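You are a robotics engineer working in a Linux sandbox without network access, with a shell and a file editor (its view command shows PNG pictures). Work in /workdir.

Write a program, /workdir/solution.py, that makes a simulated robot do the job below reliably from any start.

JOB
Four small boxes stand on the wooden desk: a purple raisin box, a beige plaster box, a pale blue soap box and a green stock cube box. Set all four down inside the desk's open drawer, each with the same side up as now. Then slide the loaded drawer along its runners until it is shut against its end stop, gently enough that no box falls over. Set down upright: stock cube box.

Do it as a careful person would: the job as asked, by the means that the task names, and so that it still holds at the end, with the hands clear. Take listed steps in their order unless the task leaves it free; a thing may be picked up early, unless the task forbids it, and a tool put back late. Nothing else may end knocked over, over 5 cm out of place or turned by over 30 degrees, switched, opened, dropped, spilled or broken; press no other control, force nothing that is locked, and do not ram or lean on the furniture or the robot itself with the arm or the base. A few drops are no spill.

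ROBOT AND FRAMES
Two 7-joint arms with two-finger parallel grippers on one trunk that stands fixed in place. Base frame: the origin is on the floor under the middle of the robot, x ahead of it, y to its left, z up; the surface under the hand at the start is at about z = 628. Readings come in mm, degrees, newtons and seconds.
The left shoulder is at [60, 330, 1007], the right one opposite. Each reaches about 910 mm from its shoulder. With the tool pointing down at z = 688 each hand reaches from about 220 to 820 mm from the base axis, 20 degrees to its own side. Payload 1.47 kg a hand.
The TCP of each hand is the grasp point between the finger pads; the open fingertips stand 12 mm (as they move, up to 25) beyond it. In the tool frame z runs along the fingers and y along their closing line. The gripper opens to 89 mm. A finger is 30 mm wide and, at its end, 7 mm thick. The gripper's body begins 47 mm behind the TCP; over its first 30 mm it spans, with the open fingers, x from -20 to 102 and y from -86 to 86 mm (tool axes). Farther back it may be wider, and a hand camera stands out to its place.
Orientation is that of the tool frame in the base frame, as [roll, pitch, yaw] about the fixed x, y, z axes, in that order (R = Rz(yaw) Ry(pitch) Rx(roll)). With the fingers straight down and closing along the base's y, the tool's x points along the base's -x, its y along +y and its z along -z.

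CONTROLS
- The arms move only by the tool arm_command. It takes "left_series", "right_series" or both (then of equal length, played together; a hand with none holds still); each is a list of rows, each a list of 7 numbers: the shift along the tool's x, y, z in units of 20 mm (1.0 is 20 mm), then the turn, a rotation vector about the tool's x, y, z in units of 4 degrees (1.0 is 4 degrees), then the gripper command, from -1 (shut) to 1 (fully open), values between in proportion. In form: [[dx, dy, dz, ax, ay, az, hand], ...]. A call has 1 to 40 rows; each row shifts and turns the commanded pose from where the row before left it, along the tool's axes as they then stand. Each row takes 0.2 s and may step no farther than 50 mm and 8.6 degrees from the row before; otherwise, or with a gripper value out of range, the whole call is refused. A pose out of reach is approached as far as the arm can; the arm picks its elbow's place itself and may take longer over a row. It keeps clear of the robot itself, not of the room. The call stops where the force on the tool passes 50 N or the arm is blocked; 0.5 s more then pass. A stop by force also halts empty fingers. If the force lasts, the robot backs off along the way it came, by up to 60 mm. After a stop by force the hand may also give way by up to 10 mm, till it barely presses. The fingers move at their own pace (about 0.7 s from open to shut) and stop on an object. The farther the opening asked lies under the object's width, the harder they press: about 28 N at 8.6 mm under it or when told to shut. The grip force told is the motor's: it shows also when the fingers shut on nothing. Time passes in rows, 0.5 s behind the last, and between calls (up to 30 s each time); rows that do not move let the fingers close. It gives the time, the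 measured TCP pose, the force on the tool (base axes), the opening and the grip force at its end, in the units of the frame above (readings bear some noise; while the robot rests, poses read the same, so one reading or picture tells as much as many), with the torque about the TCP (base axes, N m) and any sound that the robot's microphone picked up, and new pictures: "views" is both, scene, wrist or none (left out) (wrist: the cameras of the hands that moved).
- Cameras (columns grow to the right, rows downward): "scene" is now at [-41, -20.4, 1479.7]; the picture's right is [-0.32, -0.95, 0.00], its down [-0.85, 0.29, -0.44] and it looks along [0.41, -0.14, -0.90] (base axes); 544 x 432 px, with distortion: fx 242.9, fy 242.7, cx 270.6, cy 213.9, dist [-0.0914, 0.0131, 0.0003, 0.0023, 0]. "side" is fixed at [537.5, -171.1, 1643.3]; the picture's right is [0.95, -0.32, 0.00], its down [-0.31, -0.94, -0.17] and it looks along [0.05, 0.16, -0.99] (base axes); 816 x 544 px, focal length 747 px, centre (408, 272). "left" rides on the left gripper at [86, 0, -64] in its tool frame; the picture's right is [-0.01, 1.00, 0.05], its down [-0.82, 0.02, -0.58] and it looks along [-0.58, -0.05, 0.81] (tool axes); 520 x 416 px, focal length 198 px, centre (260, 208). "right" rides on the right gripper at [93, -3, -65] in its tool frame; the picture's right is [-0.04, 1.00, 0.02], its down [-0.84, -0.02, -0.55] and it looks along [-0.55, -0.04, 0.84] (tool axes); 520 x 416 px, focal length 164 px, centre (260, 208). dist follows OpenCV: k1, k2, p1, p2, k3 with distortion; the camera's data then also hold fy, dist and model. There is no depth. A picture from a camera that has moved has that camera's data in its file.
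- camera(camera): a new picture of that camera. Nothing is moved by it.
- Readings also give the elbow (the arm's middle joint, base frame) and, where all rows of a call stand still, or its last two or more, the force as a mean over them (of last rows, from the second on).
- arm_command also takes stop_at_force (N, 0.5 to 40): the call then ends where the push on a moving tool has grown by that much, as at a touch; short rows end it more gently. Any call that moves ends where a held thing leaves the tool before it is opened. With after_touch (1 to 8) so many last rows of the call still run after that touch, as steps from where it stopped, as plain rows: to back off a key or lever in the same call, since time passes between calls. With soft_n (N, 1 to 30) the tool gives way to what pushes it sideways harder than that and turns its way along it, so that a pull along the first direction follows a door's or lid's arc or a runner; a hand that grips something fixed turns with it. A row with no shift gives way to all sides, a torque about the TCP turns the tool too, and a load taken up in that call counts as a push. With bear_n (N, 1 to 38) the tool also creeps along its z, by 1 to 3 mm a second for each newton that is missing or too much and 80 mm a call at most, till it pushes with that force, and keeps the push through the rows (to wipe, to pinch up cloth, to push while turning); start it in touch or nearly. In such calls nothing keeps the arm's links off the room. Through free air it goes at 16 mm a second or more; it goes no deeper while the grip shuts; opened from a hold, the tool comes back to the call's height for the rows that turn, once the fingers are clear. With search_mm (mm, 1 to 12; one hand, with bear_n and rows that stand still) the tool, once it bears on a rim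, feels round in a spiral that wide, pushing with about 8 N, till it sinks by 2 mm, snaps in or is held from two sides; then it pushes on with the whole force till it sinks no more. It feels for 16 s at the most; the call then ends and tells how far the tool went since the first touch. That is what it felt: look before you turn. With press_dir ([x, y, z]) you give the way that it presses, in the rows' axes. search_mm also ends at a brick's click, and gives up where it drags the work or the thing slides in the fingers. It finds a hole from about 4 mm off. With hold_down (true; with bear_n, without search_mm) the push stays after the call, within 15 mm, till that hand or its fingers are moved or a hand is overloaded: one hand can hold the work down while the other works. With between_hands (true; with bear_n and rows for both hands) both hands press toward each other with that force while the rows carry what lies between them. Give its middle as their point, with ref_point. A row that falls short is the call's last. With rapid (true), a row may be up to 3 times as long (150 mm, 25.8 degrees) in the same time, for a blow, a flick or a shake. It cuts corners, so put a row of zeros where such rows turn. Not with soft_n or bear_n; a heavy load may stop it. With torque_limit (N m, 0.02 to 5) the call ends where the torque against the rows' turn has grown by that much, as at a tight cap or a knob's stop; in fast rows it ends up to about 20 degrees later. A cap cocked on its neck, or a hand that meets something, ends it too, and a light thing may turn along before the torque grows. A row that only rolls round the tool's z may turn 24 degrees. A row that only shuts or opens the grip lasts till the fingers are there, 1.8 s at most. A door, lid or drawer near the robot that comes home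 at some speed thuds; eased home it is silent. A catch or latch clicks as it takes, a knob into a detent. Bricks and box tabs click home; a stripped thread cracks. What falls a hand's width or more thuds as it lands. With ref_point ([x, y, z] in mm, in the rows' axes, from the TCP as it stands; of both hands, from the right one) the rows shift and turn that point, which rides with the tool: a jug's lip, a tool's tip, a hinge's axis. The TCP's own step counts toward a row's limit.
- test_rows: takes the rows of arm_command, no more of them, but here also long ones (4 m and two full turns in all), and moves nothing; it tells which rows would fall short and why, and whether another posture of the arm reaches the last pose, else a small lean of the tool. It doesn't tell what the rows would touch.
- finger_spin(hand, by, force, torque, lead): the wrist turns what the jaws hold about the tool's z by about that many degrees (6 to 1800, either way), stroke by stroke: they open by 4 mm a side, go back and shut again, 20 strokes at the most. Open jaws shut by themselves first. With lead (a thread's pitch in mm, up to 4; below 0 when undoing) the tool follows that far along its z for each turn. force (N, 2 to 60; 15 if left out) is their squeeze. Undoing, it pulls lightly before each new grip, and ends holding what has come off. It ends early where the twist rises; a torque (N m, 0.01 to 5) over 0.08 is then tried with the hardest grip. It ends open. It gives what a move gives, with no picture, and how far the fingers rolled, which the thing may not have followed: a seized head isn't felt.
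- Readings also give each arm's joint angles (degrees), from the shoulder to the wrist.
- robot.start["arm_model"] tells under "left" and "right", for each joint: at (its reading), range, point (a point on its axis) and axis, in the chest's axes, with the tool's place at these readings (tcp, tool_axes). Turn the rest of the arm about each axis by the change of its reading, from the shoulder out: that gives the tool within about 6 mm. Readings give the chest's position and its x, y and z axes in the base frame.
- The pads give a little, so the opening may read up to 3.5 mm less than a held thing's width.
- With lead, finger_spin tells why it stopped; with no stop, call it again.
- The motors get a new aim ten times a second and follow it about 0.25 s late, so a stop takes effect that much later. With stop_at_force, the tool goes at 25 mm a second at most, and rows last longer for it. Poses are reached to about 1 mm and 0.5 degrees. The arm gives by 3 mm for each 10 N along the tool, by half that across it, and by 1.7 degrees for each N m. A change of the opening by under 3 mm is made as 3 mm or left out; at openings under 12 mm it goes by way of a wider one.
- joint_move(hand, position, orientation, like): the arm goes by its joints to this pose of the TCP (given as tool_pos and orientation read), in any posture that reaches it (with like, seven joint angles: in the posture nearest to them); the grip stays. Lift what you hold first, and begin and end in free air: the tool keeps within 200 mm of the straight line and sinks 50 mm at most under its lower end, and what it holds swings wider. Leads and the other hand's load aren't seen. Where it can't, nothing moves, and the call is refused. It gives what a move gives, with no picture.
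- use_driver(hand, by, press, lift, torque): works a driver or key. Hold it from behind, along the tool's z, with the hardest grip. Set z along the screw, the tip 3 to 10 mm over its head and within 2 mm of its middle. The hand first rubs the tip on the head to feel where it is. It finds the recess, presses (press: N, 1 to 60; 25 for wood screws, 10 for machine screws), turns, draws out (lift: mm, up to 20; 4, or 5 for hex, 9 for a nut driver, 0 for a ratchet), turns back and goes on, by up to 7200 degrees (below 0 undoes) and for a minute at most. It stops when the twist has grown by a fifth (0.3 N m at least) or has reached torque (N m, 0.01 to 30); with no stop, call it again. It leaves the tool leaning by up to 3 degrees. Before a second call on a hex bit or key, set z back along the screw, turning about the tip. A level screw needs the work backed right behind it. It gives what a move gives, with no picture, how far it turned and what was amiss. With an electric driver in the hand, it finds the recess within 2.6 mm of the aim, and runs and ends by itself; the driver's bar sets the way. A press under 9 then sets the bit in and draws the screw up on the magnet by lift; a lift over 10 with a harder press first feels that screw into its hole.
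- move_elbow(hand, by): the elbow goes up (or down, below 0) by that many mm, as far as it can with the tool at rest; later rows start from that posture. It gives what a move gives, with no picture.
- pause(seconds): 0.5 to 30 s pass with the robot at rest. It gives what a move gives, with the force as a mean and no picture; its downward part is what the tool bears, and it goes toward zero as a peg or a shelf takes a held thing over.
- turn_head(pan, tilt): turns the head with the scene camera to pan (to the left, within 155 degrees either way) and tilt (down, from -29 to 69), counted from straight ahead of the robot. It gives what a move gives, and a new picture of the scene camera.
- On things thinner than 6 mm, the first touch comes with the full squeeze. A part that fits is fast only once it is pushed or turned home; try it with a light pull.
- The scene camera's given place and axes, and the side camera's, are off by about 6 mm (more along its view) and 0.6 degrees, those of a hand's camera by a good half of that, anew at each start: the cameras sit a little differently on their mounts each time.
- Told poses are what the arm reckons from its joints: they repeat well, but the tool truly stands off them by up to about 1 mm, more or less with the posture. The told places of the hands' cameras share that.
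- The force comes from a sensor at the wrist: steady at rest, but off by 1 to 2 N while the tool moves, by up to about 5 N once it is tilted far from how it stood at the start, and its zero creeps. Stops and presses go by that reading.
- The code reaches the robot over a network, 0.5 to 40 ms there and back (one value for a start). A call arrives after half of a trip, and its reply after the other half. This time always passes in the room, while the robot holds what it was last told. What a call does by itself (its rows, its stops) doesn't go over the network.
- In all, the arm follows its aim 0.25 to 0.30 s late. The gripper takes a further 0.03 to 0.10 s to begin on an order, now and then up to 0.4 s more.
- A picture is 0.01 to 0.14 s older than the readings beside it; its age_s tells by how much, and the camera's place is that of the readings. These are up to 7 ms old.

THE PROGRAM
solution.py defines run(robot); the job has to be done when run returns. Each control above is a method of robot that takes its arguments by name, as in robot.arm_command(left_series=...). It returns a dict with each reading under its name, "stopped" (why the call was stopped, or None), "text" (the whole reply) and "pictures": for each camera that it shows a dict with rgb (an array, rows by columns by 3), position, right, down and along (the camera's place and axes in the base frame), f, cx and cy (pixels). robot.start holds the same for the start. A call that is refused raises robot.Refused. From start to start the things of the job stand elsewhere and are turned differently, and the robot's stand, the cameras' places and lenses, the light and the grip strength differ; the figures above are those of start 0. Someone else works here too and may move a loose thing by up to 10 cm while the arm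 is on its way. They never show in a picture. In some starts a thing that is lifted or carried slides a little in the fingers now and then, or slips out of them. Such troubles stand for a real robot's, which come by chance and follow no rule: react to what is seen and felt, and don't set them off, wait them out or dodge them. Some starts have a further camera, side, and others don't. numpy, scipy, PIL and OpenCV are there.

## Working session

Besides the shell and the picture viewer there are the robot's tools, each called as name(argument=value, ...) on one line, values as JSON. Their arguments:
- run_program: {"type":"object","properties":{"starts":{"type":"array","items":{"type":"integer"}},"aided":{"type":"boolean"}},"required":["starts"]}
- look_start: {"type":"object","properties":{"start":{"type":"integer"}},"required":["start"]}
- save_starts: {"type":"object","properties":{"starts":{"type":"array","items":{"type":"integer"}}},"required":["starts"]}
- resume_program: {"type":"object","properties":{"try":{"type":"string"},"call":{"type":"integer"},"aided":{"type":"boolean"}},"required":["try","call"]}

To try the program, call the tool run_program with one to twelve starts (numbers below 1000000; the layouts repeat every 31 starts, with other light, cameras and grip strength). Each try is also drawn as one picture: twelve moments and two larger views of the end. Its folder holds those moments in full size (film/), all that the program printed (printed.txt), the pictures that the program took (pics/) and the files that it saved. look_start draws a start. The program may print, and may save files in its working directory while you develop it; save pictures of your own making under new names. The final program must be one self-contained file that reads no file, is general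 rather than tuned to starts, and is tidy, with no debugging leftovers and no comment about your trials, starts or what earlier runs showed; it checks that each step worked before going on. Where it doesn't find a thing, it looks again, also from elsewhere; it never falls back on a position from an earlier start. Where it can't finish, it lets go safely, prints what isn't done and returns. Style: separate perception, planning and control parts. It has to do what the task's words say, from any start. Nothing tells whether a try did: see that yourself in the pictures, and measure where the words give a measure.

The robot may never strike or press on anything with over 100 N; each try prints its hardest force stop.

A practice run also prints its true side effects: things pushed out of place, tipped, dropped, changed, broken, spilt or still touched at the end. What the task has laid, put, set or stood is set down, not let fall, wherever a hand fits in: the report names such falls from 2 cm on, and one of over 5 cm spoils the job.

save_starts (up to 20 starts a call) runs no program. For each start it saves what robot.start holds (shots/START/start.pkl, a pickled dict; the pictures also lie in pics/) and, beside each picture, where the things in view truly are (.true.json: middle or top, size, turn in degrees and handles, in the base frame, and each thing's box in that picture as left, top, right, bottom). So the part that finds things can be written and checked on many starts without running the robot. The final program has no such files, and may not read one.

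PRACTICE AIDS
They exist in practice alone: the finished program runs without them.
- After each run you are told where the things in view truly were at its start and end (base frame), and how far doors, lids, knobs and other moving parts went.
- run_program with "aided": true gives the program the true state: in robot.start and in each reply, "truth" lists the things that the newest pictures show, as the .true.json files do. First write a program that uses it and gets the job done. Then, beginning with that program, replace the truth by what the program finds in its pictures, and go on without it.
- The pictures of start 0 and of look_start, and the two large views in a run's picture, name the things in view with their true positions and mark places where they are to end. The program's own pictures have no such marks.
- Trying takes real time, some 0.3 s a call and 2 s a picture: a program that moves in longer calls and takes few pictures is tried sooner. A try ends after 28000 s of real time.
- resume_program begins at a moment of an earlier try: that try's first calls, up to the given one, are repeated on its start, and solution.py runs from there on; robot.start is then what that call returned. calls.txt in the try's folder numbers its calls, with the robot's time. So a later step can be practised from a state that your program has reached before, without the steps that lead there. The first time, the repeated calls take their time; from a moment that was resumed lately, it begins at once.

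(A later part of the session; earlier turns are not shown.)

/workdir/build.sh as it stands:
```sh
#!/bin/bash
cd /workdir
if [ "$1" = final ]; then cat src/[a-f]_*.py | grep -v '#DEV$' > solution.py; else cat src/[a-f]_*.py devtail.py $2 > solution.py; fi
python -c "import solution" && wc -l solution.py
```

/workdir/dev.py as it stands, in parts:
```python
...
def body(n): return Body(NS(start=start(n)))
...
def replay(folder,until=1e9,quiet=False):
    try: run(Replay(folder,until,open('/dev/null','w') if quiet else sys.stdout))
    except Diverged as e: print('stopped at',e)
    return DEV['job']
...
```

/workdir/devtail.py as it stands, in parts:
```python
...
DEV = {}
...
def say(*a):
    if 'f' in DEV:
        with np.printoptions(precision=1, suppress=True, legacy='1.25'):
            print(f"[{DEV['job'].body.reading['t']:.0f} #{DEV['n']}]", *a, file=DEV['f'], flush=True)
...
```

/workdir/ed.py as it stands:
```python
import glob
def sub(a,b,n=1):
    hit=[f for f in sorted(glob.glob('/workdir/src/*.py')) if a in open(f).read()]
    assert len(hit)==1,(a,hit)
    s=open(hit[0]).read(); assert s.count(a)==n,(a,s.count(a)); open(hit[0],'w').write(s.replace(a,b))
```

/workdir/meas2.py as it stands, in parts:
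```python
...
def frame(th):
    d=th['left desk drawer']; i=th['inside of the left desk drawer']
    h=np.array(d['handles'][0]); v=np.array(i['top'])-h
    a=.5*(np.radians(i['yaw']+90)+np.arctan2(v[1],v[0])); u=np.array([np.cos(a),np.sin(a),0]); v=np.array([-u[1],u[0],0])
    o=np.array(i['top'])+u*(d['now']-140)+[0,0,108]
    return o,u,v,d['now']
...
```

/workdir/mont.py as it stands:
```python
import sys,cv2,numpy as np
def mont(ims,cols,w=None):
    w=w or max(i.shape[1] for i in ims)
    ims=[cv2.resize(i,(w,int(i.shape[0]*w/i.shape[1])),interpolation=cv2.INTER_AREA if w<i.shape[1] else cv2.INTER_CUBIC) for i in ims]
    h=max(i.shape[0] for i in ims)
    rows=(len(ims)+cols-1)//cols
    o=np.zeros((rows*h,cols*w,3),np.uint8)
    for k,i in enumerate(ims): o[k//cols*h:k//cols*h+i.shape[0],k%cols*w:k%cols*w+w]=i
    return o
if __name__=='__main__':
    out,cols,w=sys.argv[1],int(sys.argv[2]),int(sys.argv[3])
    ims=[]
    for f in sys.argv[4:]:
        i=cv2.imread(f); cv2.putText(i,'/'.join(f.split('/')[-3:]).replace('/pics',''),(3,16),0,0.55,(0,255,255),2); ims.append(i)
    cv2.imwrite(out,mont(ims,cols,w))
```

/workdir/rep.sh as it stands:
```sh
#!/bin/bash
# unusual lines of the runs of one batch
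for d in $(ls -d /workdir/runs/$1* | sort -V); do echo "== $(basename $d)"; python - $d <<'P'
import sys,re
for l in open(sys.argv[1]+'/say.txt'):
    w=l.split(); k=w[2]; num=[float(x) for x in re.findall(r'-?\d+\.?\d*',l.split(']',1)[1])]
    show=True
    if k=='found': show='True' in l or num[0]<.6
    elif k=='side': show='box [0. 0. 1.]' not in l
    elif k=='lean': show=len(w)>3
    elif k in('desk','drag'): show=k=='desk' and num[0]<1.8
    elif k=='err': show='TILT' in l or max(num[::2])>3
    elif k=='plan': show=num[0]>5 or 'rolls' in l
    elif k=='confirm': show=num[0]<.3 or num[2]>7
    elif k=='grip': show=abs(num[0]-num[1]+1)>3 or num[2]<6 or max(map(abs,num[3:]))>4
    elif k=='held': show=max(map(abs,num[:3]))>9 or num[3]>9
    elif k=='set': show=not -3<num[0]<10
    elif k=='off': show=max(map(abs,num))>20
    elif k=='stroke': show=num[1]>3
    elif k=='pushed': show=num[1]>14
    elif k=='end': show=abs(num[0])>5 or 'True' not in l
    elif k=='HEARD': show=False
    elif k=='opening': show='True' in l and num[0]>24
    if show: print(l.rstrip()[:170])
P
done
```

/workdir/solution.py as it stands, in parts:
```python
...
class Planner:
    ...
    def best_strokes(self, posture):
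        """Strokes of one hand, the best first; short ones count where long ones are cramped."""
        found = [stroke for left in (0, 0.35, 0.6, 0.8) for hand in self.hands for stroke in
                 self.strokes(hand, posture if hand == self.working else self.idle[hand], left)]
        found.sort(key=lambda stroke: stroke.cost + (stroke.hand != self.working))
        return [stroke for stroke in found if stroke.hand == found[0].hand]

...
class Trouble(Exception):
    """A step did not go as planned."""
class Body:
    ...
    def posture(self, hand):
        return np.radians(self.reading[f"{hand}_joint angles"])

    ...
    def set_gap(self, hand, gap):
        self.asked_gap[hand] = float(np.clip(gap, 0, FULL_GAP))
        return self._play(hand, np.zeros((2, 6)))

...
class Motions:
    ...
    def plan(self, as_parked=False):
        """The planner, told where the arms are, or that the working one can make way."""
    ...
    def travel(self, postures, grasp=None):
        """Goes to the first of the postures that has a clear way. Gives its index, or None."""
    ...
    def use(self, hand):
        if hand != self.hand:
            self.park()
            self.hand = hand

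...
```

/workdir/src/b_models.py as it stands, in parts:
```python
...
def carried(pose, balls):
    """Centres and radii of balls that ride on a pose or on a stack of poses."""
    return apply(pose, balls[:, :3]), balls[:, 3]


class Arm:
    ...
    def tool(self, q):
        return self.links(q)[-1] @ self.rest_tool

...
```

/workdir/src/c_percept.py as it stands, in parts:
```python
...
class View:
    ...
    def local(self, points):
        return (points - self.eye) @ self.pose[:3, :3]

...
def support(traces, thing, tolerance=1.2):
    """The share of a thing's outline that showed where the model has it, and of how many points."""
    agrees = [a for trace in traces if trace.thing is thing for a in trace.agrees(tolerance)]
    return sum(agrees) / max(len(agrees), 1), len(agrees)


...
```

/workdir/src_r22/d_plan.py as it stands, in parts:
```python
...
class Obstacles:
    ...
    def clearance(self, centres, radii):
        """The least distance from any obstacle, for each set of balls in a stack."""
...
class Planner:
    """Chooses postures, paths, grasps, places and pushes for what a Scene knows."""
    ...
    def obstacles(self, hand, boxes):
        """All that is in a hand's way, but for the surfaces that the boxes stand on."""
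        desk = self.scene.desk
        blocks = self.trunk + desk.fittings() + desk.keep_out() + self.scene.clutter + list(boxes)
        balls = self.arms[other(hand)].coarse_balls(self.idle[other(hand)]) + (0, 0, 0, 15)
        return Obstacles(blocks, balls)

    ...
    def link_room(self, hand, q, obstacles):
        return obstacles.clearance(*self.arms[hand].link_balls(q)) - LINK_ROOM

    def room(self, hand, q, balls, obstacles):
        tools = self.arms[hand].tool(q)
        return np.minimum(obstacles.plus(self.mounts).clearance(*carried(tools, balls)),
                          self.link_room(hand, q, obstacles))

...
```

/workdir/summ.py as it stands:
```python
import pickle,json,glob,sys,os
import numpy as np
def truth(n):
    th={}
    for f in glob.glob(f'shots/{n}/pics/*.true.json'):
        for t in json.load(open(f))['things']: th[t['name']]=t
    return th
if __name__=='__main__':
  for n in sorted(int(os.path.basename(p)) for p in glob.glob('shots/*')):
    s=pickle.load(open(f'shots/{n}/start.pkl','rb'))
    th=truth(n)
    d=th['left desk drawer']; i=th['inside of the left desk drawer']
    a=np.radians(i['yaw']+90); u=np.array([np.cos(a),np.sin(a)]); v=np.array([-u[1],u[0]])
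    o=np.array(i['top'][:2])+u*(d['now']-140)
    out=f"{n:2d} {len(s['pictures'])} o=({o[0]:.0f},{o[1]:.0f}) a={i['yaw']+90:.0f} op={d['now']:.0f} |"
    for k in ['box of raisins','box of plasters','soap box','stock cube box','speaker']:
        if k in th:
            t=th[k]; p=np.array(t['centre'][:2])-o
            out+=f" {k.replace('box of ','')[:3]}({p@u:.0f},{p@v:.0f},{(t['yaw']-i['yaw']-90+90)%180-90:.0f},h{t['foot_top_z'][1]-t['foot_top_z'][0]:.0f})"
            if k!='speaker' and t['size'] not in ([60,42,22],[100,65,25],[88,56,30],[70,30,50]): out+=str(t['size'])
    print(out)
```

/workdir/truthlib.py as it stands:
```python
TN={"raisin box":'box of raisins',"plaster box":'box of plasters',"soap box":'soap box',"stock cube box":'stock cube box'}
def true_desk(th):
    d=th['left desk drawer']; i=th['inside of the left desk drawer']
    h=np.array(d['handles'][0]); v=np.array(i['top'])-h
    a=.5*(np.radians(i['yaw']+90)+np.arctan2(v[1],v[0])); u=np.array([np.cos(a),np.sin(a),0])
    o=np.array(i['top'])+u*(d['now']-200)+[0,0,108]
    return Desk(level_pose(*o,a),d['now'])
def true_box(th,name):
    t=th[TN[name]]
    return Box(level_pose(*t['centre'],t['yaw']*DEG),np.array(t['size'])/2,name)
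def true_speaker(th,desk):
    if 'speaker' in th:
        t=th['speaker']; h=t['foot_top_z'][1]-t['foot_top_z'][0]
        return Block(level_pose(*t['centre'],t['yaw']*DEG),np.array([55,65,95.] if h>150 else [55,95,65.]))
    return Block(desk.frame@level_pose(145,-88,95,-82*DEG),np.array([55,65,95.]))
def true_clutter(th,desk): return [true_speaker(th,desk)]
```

```bash
cd /workdir && cp -r src src_r27 && python - <<'E'
from ed import sub
sub('''        say('confirm', box.name, round(share, 2), count, round(moved, 1))  #DEV
        if count >= 12 and (share < least_share or moved > 7):
            return False
        self.traces += [replace(trace, thing=box) for trace in fresh]
''','''        fresh = [replace(trace, thing=box) for trace in fresh]
        elsewhere = moved > 7 and support(fresh, box, 1.8)[0] < 0.85
        say('confirm', box.name, round(share, 2), count, round(moved, 1), round(support(fresh, box, 1.8)[0], 2))  #DEV
        if count >= 12 and (share < least_share or elsewhere):
            return False
        self.traces += fresh
''')
E
cat > t47.py <<'E'
from dev import *
p0=Planner.path
def path(self,hand,start,goal,balls,obstacles):
    t0=time.time(); r=p0(self,hand,start,goal,balls,obstacles)
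    if r is None or DEV.get('np'):
        DEV['np']=r is None; a=self.arms[hand]; d=self.scene.desk
        print('PATH',r and len(r),'%.1fs'%(time.time()-t0),np.degrees(start).round(),np.degrees(goal).round(),d.local(a.tool(goal)[:3,3]),a.tool(goal)[:3,2]@d.frame[:3,:3]*10,'room',self.room(hand,np.array([start,goal]),balls,obstacles),[(i,round(float(Obstacles([b]).clearance(*carried(a.tool(goal)[None],balls))[0]))) for i,b in enumerate(obstacles.blocks) if Obstacles([b]).clearance(*carried(a.tool(goal)[None],balls))[0]<30],'links',self.link_room(hand,goal[None],obstacles))
    return r
Planner.path=path
replay(sys.argv[1],quiet=True)
E
(python -c "
from dev import *
replay('027_start326',108)" | grep confirm | tail -2 & SRC=src_r27 python t47.py 027_start337; wait)
```

```text
[107 #61] confirm soap box 0.98 80 0.8 0.98
[114 #66] confirm soap box 1.0 80 1.6 1.0
stopped at 120
```

```bash
cd /workdir && sed -i "s/^replay(sys.argv\[1\],quiet=True)/if sys.argv[2:]: exec(open(sys.argv[2]).read())\nreplay(sys.argv[1],quiet=True)/" t47.py; (python -c "
from dev import *
exec(open('devlean.py').read())
replay('027_start326',108)" | grep confirm | tail -2 & SRC=src_r27 python t47.py 027_start337 devlean.py; wait)
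```

```text
[139 #78] confirm soap box 0.72 57 13.1 0.12
[198 #108] confirm soap box 1.0 58 15.3 0.9
Looking again, as the plaster box does not show where it was expected.
PATH None 1.8s [36. 54. -4. 47. -6. 60. 10.] [  63.   30.  -14.  149. -140.   35.    6.] [-233.7  -51.8  -64.9] [ 6.7 -0.  -7.4] room [50. 14.] [(3, 14), (4, 25)] links [31.]
PATH None 1.9s [36. 54. -4. 47. -6. 60. 10.] [  61.   34.  -12.  147. -141.   38.    8.] [-233.7  -51.8  -84.9] [ 6.7 -0.  -7.4] room [50.  13.7] [(3, 14), (4, 24)] links [13.7]
PATH None 2.0s [36. 54. -4. 47. -6. 60. 10.] [  60.   34.  -11.  147. -142.   39.  -22.] [-233.6  -58.6  -84.9] [ 6.7 -0.  -7.4] room [50. 14.] [(3, 14), (4, 30)] links [14.2]
PATH 4 0.6s [36. 54. -4. 47. -6. 60. 10.] [  86.   42.  -25.  132. -119.   23.    1.] [-233.7   58.2  -84.9] [ 6.7 -0.  -7.4] room [50.   7.7] [(0, 21), (3, 14), (4, 26)] links [7.7]
All four boxes are in the shut drawer.
```

```bash
cd /workdir && python - <<'E'
from ed import sub
sub('''        """Strokes of one hand, the best first; short ones count where long ones are cramped."""
''','''        """Each hand's strokes, the best first; short ones count where long ones are cramped."""
''')
sub('''        return [stroke for stroke in found if stroke.hand == found[0].hand]
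''','''        hands = dict.fromkeys(stroke.hand for stroke in found)
        return {hand: [stroke for stroke in found if stroke.hand == hand] for hand in hands}
''')
sub('''            planner = motions.plan(as_parked=True)
            strokes = planner.best_strokes(body.posture(motions.hand))
            if not strokes:
                raise Trouble("the drawer's face is out of reach")
            motions.use(strokes[0].hand)
            body.set_gap(motions.hand, 0)
            index = motions.travel([stroke.posture for stroke in strokes[:8]])
            if index is None:
                raise Trouble("there is no clear way to the drawer's face")
            say('stroke', strokes[index].hand, strokes[index].until, round(strokes[index].cost, 1), strokes[index].touch[:3, 2:].T.round(1).ravel())  #DEV
            at_stop = motions.push(strokes[index])
''','''            at_stop = motions.push(motions.face_drawer())
''')
sub('''    def push(self, stroke):
''','''    def face_drawer(self):
        """Takes a shut hand to before the drawer's face, and gives the stroke that begins there."""
        options = self.plan(as_parked=True).best_strokes(self.body.posture(self.hand))
        for hand, strokes in options.items():
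            self.use(hand)
            self.body.set_gap(hand, 0)
            index = self.travel([stroke.posture for stroke in strokes[:30]])
            if index is not None:
                say('stroke', strokes[index].hand, strokes[index].until, round(strokes[index].cost, 1), strokes[index].touch[:3, 2:].T.round(1).ravel())  #DEV
                return strokes[index]
        raise Trouble("there is no clear way to the drawer's face")

    def push(self, stroke):
''')
E
./build.sh final; awk 'length>100' solution.py; ./build.sh dev
cat > zchk.py <<'E'
import sys,re
# heights above the floor and drawer position, from pasted truths
E
grep -rl "truly" runs/025_start337 | head
```

```text
2476 solution.py
    """Points over a cuboid's surface, and a row of balls round its foot that no corner can enter."""
2547 solution.py
```

```bash
cd /workdir && rm zchk.py && python - <<'E'
from ed import sub
sub('''"""Points over a cuboid's surface, and a row of balls round its foot that no corner can enter."""''','''"""Points over a cuboid's surface, and a close row of balls round its foot."""''')
E
./build.sh final; awk 'length>100' solution.py; ./build.sh dev; rm -rf src_r28; cp -r src src_r28
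```

```text
2476 solution.py
2547 solution.py
```

run_program(starts=[349,350,353,354,355,361,362,364,365,368,371,399], aided=true)

```text
start 349: the program ran to its end; ended at 307 s after 151 calls; force stops 0; side effects: none; picture: runs/028_start349/film.png
truly, at the start (base frame, mm): box of raisins middle [751.0, 150.0, 759.0], turned 88.0 degrees; inside of the left desk drawer top [783.0, -216.0, 640.0], turned -38.0 degrees; box of plasters middle [712.0, -119.0, 761.0], turned -27.0 degrees; soap box middle [829.0, -170.0, 763.0], turned 52.0 degrees; stock cube box middle [817.0, 37.0, 773.0], turned 163.0 degrees; left desk drawer middle [778.0, -223.0, 655.0], slid to 200.0 (shut 0.0, open 300.0); living room door lever middle [179.0, 558.0, 1029.0], turned to -0.0 degrees (shut 0.0, open 40.0)
truly, at the end (base frame, mm): box of raisins middle [976.0, -202.0, 651.0], turned -8.0 degrees; box of plasters middle [761.0, -44.0, 653.0], turned -84.0 degrees; soap box middle [898.0, -149.0, 655.0], turned 51.0 degrees; stock cube box middle [848.0, -80.0, 665.0], turned 171.0 degrees; left desk drawer middle [902.0, -66.0, 655.0], slid to -0.0 (shut 0.0, open 300.0); living room door lever middle [179.0, 558.0, 1029.0], turned to -0.0 degrees (shut 0.0, open 40.0)
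truly, parts that move: left desk drawer slides from 0 (shut) to 300 (open) mm: 200 at the start, -0 to 200 on the way, -0 at the end; living room door lever turns from 0 (shut) to 40 (open) degrees: -0 at the start, -0 to -0 on the way, -0 at the end; right desk drawer slides from 0 (shut) to 300 (open) mm: -0 at the start, -0 to -0 on the way, -0 at the end
All four boxes are in the shut drawer.

start 350: the program ran to its end; ended at 290 s after 142 calls; force stops 0; side effects: none; picture: runs/028_start350/film.png
truly, at the start (base frame, mm): box of raisins middle [425.0, -559.0, 756.0], turned 103.0 degrees; inside of the left desk drawer top [365.0, -747.0, 637.0], turned -93.0 degrees; box of plasters middle [665.0, -704.0, 758.0], turned 165.0 degrees; soap box middle [500.0, -668.0, 760.0], turned 91.0 degrees; stock cube box middle [602.0, -561.0, 770.0], turned 106.0 degrees; left desk drawer middle [356.0, -747.0, 652.0], slid to 206.3 (shut 0.0, open 300.0); living room door lever middle [646.0, 195.0, 1026.0], turned to -0.0 degrees (shut 0.0, open 40.0); speaker middle [514.0, -828.0, 810.0], turned -88.0 degrees
truly, at the end (base frame, mm): box of raisins middle [483.0, -898.0, 648.0], turned 57.0 degrees; box of plasters middle [482.0, -796.0, 650.0], turned -3.0 degrees; soap box middle [498.0, -627.0, 652.0], turned 43.0 degrees; stock cube box middle [515.0, -714.0, 662.0], turned -3.0 degrees; left desk drawer middle [563.0, -757.0, 652.0], slid to -0.0 (shut 0.0, open 300.0); living room door middle [635.0, 474.0, 1004.0], turned to 95.0 degrees (shut 0.0, open 100.0)
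truly, parts that move: left desk drawer slides from 0 (shut) to 300 (open) mm: 206.3 at the start, -0 to 206.3 on the way, -0 at the end; living room door lever turns from 0 (shut) to 40 (open) degrees: -0 at the start, -0 to -0 on the way, -0 at the end; living room door turns from 0 (shut) to 100 (open) degrees: 95 at the start, 95 to 95 on the way, 95 at the end; right desk drawer slides from 0 (shut) to 300 (open) mm: -0 at the start, -0 to -0 on the way, -0 at the end
All four boxes are in the shut drawer.

start 353: the program ran to its end; ended at 340 s after 183 calls; force stops 0; side effects: none; picture: runs/028_start353/film.png
truly, at the start (base frame, mm): box of raisins middle [714.0, 206.0, 746.0], turned 33.0 degrees; inside of the left desk drawer top [633.0, -31.0, 627.0], turned -86.0 degrees; box of plasters middle [881.0, 59.0, 747.0], turned 175.0 degrees; soap box middle [712.0, 53.0, 750.0], turned 102.0 degrees; stock cube box middle [866.0, 210.0, 760.0], turned 35.0 degrees; left desk drawer middle [624.0, -32.0, 641.0], slid to 247.2 (shut 0.0, open 300.0)
truly, at the end (base frame, mm): box of raisins middle [769.0, 71.0, 638.0], turned -176.0 degrees; box of plasters middle [847.0, -2.0, 639.0], turned 139.0 degrees; soap box middle [824.0, -125.0, 642.0], turned 94.0 degrees; stock cube box middle [862.0, 106.0, 652.0], turned 4.0 degrees; left desk drawer middle [871.0, -15.0, 641.0], slid to -0.0 (shut 0.0, open 300.0)
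truly, parts that move: left desk drawer slides from 0 (shut) to 300 (open) mm: 247.2 at the start, -0 to 247.2 on the way, -0 at the end
Looking again, as the fingers met something on their way round the stock cube box.
All four boxes are in the shut drawer.

start 354: the program ran to its end; ended at 311 s after 155 calls; force stops 0; side effects: none; picture: runs/028_start354/film.png
truly, at the start (base frame, mm): box of raisins middle [829.0, -52.0, 751.0], turned -159.0 degrees; inside of the left desk drawer top [578.0, -78.0, 632.0], turned -92.0 degrees; box of plasters middle [711.0, 21.0, 752.0], turned -2.0 degrees; soap box middle [698.0, -88.0, 755.0], turned -2.0 degrees; stock cube box middle [757.0, 132.0, 765.0], turned 83.0 degrees; left desk drawer middle [570.0, -77.0, 647.0], slid to 255.3 (shut 0.0, open 300.0); speaker middle [783.0, -173.0, 835.0], turned -87.0 degrees; storage box lid middle [785.0, -366.0, 896.0], turned -92.0 degrees
truly, at the end (base frame, mm): box of raisins middle [782.0, 50.0, 643.0], turned -91.0 degrees; box of plasters middle [802.0, -87.0, 644.0], turned -62.0 degrees; soap box middle [783.0, -217.0, 647.0], turned -92.0 degrees; stock cube box middle [720.0, -189.0, 657.0], turned 88.0 degrees; left desk drawer middle [825.0, -85.0, 647.0], slid to -0.0 (shut 0.0, open 300.0)
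truly, parts that move: left desk drawer slides from 0 (shut) to 300 (open) mm: 255.3 at the start, -0 to 255.3 on the way, -0 at the end
All four boxes are in the shut drawer.

start 355: the program ran to its end; ended at 376 s after 179 calls; force stops 0; side effects: none; picture: runs/028_start355/film.png
truly, at the start (base frame, mm): box of raisins middle [670.0, 185.0, 751.0], turned 27.0 degrees; inside of the left desk drawer top [769.0, -14.0, 632.0], turned -48.0 degrees; box of plasters middle [907.0, 271.0, 752.0], turned -139.0 degrees; soap box middle [813.0, 17.0, 755.0], turned -46.0 degrees; stock cube box middle [797.0, 168.0, 765.0], turned 13.0 degrees; left desk drawer middle [763.0, -20.0, 647.0], slid to 224.6 (shut 0.0, open 300.0)
truly, at the end (base frame, mm): box of raisins middle [769.0, 167.0, 643.0], turned -168.0 degrees; box of plasters middle [954.0, 19.0, 644.0], turned 131.0 degrees; soap box middle [853.0, 95.0, 647.0], turned -78.0 degrees; stock cube box middle [852.0, 188.0, 657.0], turned -19.0 degrees; left desk drawer middle [931.0, 130.0, 647.0], slid to -0.0 (shut 0.0, open 300.0)
truly, parts that move: left desk drawer slides from 0 (shut) to 300 (open) mm: 224.6 at the start, -0 to 224.6 on the way, -0 at the end
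Looking again, as the stock cube box does not show where it was expected.
All four boxes are in the shut drawer.

start 361: the program ran to its end; ended at 290 s after 131 calls; force stops 0; side effects: none; picture: runs/028_start361/film.png
truly, at the start (base frame, mm): box of raisins middle [612.0, 77.0, 755.0], turned -69.0 degrees; inside of the left desk drawer top [558.0, -113.0, 636.0], turned -89.0 degrees; box of plasters middle [772.0, -43.0, 757.0], turned -118.0 degrees; soap box middle [664.0, -52.0, 759.0], turned -99.0 degrees; stock cube box middle [710.0, 112.0, 769.0], turned -169.0 degrees; left desk drawer middle [550.0, -113.0, 651.0], slid to 200.0 (shut 0.0, open 300.0); speaker middle [707.0, -193.0, 839.0], turned -82.0 degrees; storage box lid middle [723.0, -392.0, 900.0], turned -89.0 degrees; storage box middle [723.0, -392.0, 819.0], turned -89.0 degrees
truly, at the end (base frame, mm): box of raisins middle [678.0, -86.0, 647.0], turned -119.0 degrees; box of plasters middle [670.0, -233.0, 649.0], turned 1.0 degrees; soap box middle [663.0, 5.0, 651.0], turned 1.0 degrees; stock cube box middle [694.0, -161.0, 661.0], turned 151.0 degrees; left desk drawer middle [750.0, -110.0, 651.0], slid to -0.0 (shut 0.0, open 300.0)
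truly, parts that move: left desk drawer slides from 0 (shut) to 300 (open) mm: 200 at the start, -0 to 200 on the way, -0 at the end
All four boxes are in the shut drawer.

start 362: the program ran to its end; ended at 331 s after 164 calls; force stops 0; side effects: none; picture: runs/028_start362/film.png
truly, at the start (base frame, mm): box of raisins middle [893.0, -70.0, 757.0], turned -160.0 degrees; inside of the left desk drawer top [799.0, -286.0, 638.0], turned -49.0 degrees; box of plasters middle [826.0, -146.0, 759.0], turned 135.0 degrees; soap box middle [877.0, -227.0, 761.0], turned 41.0 degrees; stock cube box middle [766.0, -49.0, 771.0], turned 49.0 degrees; left desk drawer middle [792.0, -291.0, 653.0], slid to 232.9 (shut 0.0, open 300.0)
truly, at the end (base frame, mm): box of raisins middle [919.0, -215.0, 649.0], turned 101.0 degrees; box of plasters middle [917.0, -123.0, 651.0], turned 175.0 degrees; soap box middle [1006.0, -259.0, 653.0], turned -34.0 degrees; stock cube box middle [794.0, -90.0, 663.0], turned 161.0 degrees; left desk drawer middle [968.0, -138.0, 653.0], slid to -0.0 (shut 0.0, open 300.0); living room door lever middle [370.0, 607.0, 1027.0], turned to -0.0 degrees (shut 0.0, open 40.0)
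truly, parts that move: left desk drawer slides from 0 (shut) to 300 (open) mm: 232.9 at the start, -0 to 232.9 on the way, -0 at the end; living room door lever turns from 0 (shut) to 40 (open) degrees: -0 at the start, -0 to -0 on the way, -0 at the end
Looking again, as the fingers met something on their way round the stock cube box.
All four boxes are in the shut drawer.

start 364: the program ran to its end; ended at 339 s after 177 calls; force stops 0; side effects: none; picture: runs/028_start364/film.png
truly, at the start (base frame, mm): box of raisins middle [763.0, 125.0, 755.0], turned 67.0 degrees; inside of the left desk drawer top [651.0, -101.0, 636.0], turned -46.0 degrees; box of plasters middle [699.0, 46.0, 756.0], turned 48.0 degrees; soap box middle [703.0, -61.0, 759.0], turned 44.0 degrees; stock cube box middle [595.0, 102.0, 769.0], turned 151.0 degrees; left desk drawer middle [645.0, -107.0, 651.0], slid to 200.0 (shut 0.0, open 300.0); speaker middle [816.0, -63.0, 839.0], turned -38.0 degrees
truly, at the end (base frame, mm): box of raisins middle [632.0, 84.0, 647.0], turned -16.0 degrees; box of plasters middle [828.0, -112.0, 648.0], turned -1.0 degrees; soap box middle [744.0, -39.0, 651.0], turned 44.0 degrees; stock cube box middle [668.0, 30.0, 661.0], turned 44.0 degrees; left desk drawer middle [789.0, 32.0, 651.0], slid to -0.0 (shut 0.0, open 300.0)
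truly, parts that move: left desk drawer slides from 0 (shut) to 300 (open) mm: 200 at the start, -0 to 200 on the way, -0 at the end; right desk drawer slides from 0 (shut) to 300 (open) mm: -0 at the start, -0 to -0 on the way, -0 at the end
Looking again, as the raisin box slipped out of the fingers.
All four boxes are in the shut drawer.

start 365: the program ran to its end; ended at 406 s after 207 calls; force stops 0; side effects: none; picture: runs/028_start365/film.png
truly, at the start (base frame, mm): box of raisins middle [683.0, 85.0, 755.0], turned -88.0 degrees; inside of the left desk drawer top [503.0, -116.0, 636.0], turned -90.0 degrees; box of plasters middle [776.0, 83.0, 756.0], turned 72.0 degrees; soap box middle [625.0, -123.0, 759.0], turned 0.0 degrees; stock cube box middle [728.0, -84.0, 769.0], turned -78.0 degrees; left desk drawer middle [495.0, -116.0, 650.0], slid to 256.3 (shut 0.0, open 300.0); storage box lid middle [720.0, -397.0, 900.0], turned -90.0 degrees; speaker middle [705.0, -202.0, 809.0], turned -82.0 degrees; storage box middle [720.0, -397.0, 819.0], turned -90.0 degrees
truly, at the end (base frame, mm): box of raisins middle [662.0, -39.0, 647.0], turned 0.0 degrees; box of plasters middle [706.0, -240.0, 648.0], turned -105.0 degrees; soap box middle [745.0, -105.0, 651.0], turned 0.0 degrees; stock cube box middle [730.0, 34.0, 661.0], turned 90.0 degrees; left desk drawer middle [751.0, -115.0, 650.0], slid to -0.0 (shut 0.0, open 300.0); storage box lid middle [720.0, -397.0, 900.0], turned -90.0 degrees
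truly, parts that move: left desk drawer slides from 0 (shut) to 300 (open) mm: 256.3 at the start, -0 to 256.3 on the way, -0 at the end
Looking again, as the raisin box slipped out of the fingers.
All four boxes are in the shut drawer.

start 368: the program ran to its end; ended at 321 s after 162 calls; force stops 0; side effects: none; picture: runs/028_start368/film.png
truly, at the start (base frame, mm): box of raisins middle [847.0, 199.0, 742.0], turned 31.0 degrees; inside of the left desk drawer top [573.0, -40.0, 623.0], turned -84.0 degrees; box of plasters middle [816.0, 34.0, 743.0], turned 101.0 degrees; soap box middle [681.0, 22.0, 746.0], turned 90.0 degrees; stock cube box middle [692.0, 141.0, 756.0], turned 103.0 degrees; left desk drawer middle [564.0, -41.0, 638.0], slid to 210.2 (shut 0.0, open 300.0); storage box lid middle [773.0, -302.0, 887.0], turned -84.0 degrees; storage box middle [773.0, -302.0, 806.0], turned -84.0 degrees; speaker middle [738.0, -105.0, 796.0], turned -85.0 degrees
truly, at the end (base frame, mm): box of raisins middle [721.0, 102.0, 634.0], turned 52.0 degrees; box of plasters middle [721.0, -140.0, 635.0], turned -24.0 degrees; soap box middle [687.0, 27.0, 638.0], turned -39.0 degrees; stock cube box middle [691.0, -48.0, 648.0], turned 6.0 degrees; left desk drawer middle [773.0, -18.0, 638.0], slid to -0.0 (shut 0.0, open 300.0)
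truly, parts that move: left desk drawer slides from 0 (shut) to 300 (open) mm: 210.2 at the start, -0 to 210.2 on the way, -0 at the end; right desk drawer slides from 0 (shut) to 300 (open) mm: -0 at the start, -0 to -0 on the way, -0 at the end
All four boxes are in the shut drawer.

start 371: the program ran to its end; ended at 322 s after 158 calls; force stops 0; side effects: none; picture: runs/028_start371/film.png
truly, at the start (base frame, mm): box of raisins middle [673.0, -40.0, 760.0], turned 69.0 degrees; inside of the left desk drawer top [765.0, -211.0, 641.0], turned -45.0 degrees; box of plasters middle [845.0, 115.0, 762.0], turned 26.0 degrees; soap box middle [816.0, -170.0, 764.0], turned 45.0 degrees; stock cube box middle [769.0, -87.0, 774.0], turned 45.0 degrees; left desk drawer middle [759.0, -217.0, 656.0], slid to 200.0 (shut 0.0, open 300.0)
truly, at the end (base frame, mm): box of raisins middle [791.0, -109.0, 652.0], turned 45.0 degrees; box of plasters middle [779.0, -28.0, 654.0], turned 45.0 degrees; soap box middle [916.0, -207.0, 656.0], turned 46.0 degrees; stock cube box middle [849.0, -142.0, 666.0], turned 45.0 degrees; left desk drawer middle [900.0, -76.0, 656.0], slid to -0.0 (shut 0.0, open 300.0)
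truly, parts that move: left desk drawer slides from 0 (shut) to 300 (open) mm: 200 at the start, -0 to 200 on the way, -0 at the end
All four boxes are in the shut drawer.

start 399: the program ran to its end; ended at 312 s after 148 calls; force stops 0; side effects: none; picture: runs/028_start399/film.png
truly, at the start (base frame, mm): box of raisins middle [847.0, 199.0, 742.0], turned 31.0 degrees; inside of the left desk drawer top [573.0, -40.0, 623.0], turned -84.0 degrees; box of plasters middle [816.0, 34.0, 743.0], turned 101.0 degrees; soap box middle [681.0, 22.0, 746.0], turned 90.0 degrees; stock cube box middle [692.0, 141.0, 756.0], turned 103.0 degrees; left desk drawer middle [564.0, -41.0, 638.0], slid to 210.2 (shut 0.0, open 300.0); speaker middle [738.0, -105.0, 796.0], turned -85.0 degrees; storage box lid middle [773.0, -302.0, 887.0], turned -84.0 degrees
truly, at the end (base frame, mm): box of raisins middle [728.0, 126.0, 634.0], turned 52.0 degrees; box of plasters middle [691.0, 17.0, 635.0], turned 6.0 degrees; soap box middle [740.0, -155.0, 638.0], turned 157.0 degrees; stock cube box middle [692.0, -85.0, 648.0], turned 6.0 degrees; left desk drawer middle [773.0, -18.0, 638.0], slid to -0.0 (shut 0.0, open 300.0)
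truly, parts that move: left desk drawer slides from 0 (shut) to 300 (open) mm: 210.2 at the start, -0 to 210.2 on the way, -0 at the end; right desk drawer slides from 0 (shut) to 300 (open) mm: -0 at the start, -0 to -0 on the way, -0 at the end
All four boxes are in the shut drawer.
```

```bash
cd /workdir && ./rep.sh 028 | grep -v "desk \|found.*False"
```

```text
== 028_start349
== 028_start350
[177 #95] carry by joints
[191 #97] REFUSED joint_move was refused: it found no way there; nothing moved
[191 #97] joint_move refused
[202 #99] off [  8.   2. -21.  -1.  21.   3.  -7.] False
== 028_start353
[119 #66] TROUBLE the fingers met something on their way round the stock cube box
== 028_start354
[197 #104] lean soa +4 0.96/0.95
== 028_start355
[84 #42] confirm stock cube box 0.08 80 5.6 0.05
[84 #42]   err sto 96.9/2
[88 #45] TROUBLE the stock cube box does not show where it was expected
== 028_start361
[153 #79] plan plaster box right cost 6.6 tilt 16 gap 89
[227 #113] no path right
[227 #113] no path right
[227 #113] no path right
[227 #113] no path right
[227 #113] no path right
[227 #113] no path right
[227 #113] no path right
[227 #113] no path right
[227 #113] no path right
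[227 #113] no path right
[267 #120] pushed 17.2 14.3
== 028_start362
[45 #22] TROUBLE the fingers met something on their way round the stock cube box
[224 #123] carry by joints
[238 #125] REFUSED joint_move was refused: it found no way there; nothing moved
[238 #125] joint_move refused
[245 #126] off [-10.   1.  20.  -0. -23.   1.  10.] False
== 028_start364
[194 #105] STOP arm_command stopped in row 16 (left hand): the held thing left the tool; the commanded pose is now the measured one
[194 #105] TROUBLE the raisin box slipped out of the fingers
== 028_start365
[51 #28] STOP arm_command stopped in row 4 (right hand): the held thing left the tool; the commanded pose is now the measured one
[51 #28] TROUBLE the raisin box slipped out of the fingers
[175 #98] plan plaster box right cost 6.5 tilt 37 gap 89
[350 #183] stroke right 89.92391942767058 4.2 [  0.2   0.   -1.   -3.1  51.8 -55.4]
== 028_start368
[203 #109] lean rai +3 0.98/0.95
== 028_start371
[132 #68] grip 58.4 56.2 21.9 [-0.6  0.1  0.1]
[199 #101] lean rai +3 0.96/0.86
[240 #121]   held [  1.4   0.3 -15.3] 15
[248 #123] set 11.3 [0.1 0.  0.5] 64.4
[264 #139] lean sto +4 0.98/0.98
== 028_start399
```

```bash
cd /workdir && diff -r src src_r28 && ./build.sh final && wc -l solution.py && grep -n "DEV" solution.py | head; awk 'length>100' solution.py | head; grep -n "open(\|pickle\|np.load\|imwrite\|truth" solution.py | head; python -c "import ast;ast.parse(open('solution.py').read());print('ok')"
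```

```text
2476 solution.py
2476 solution.py
ok
```

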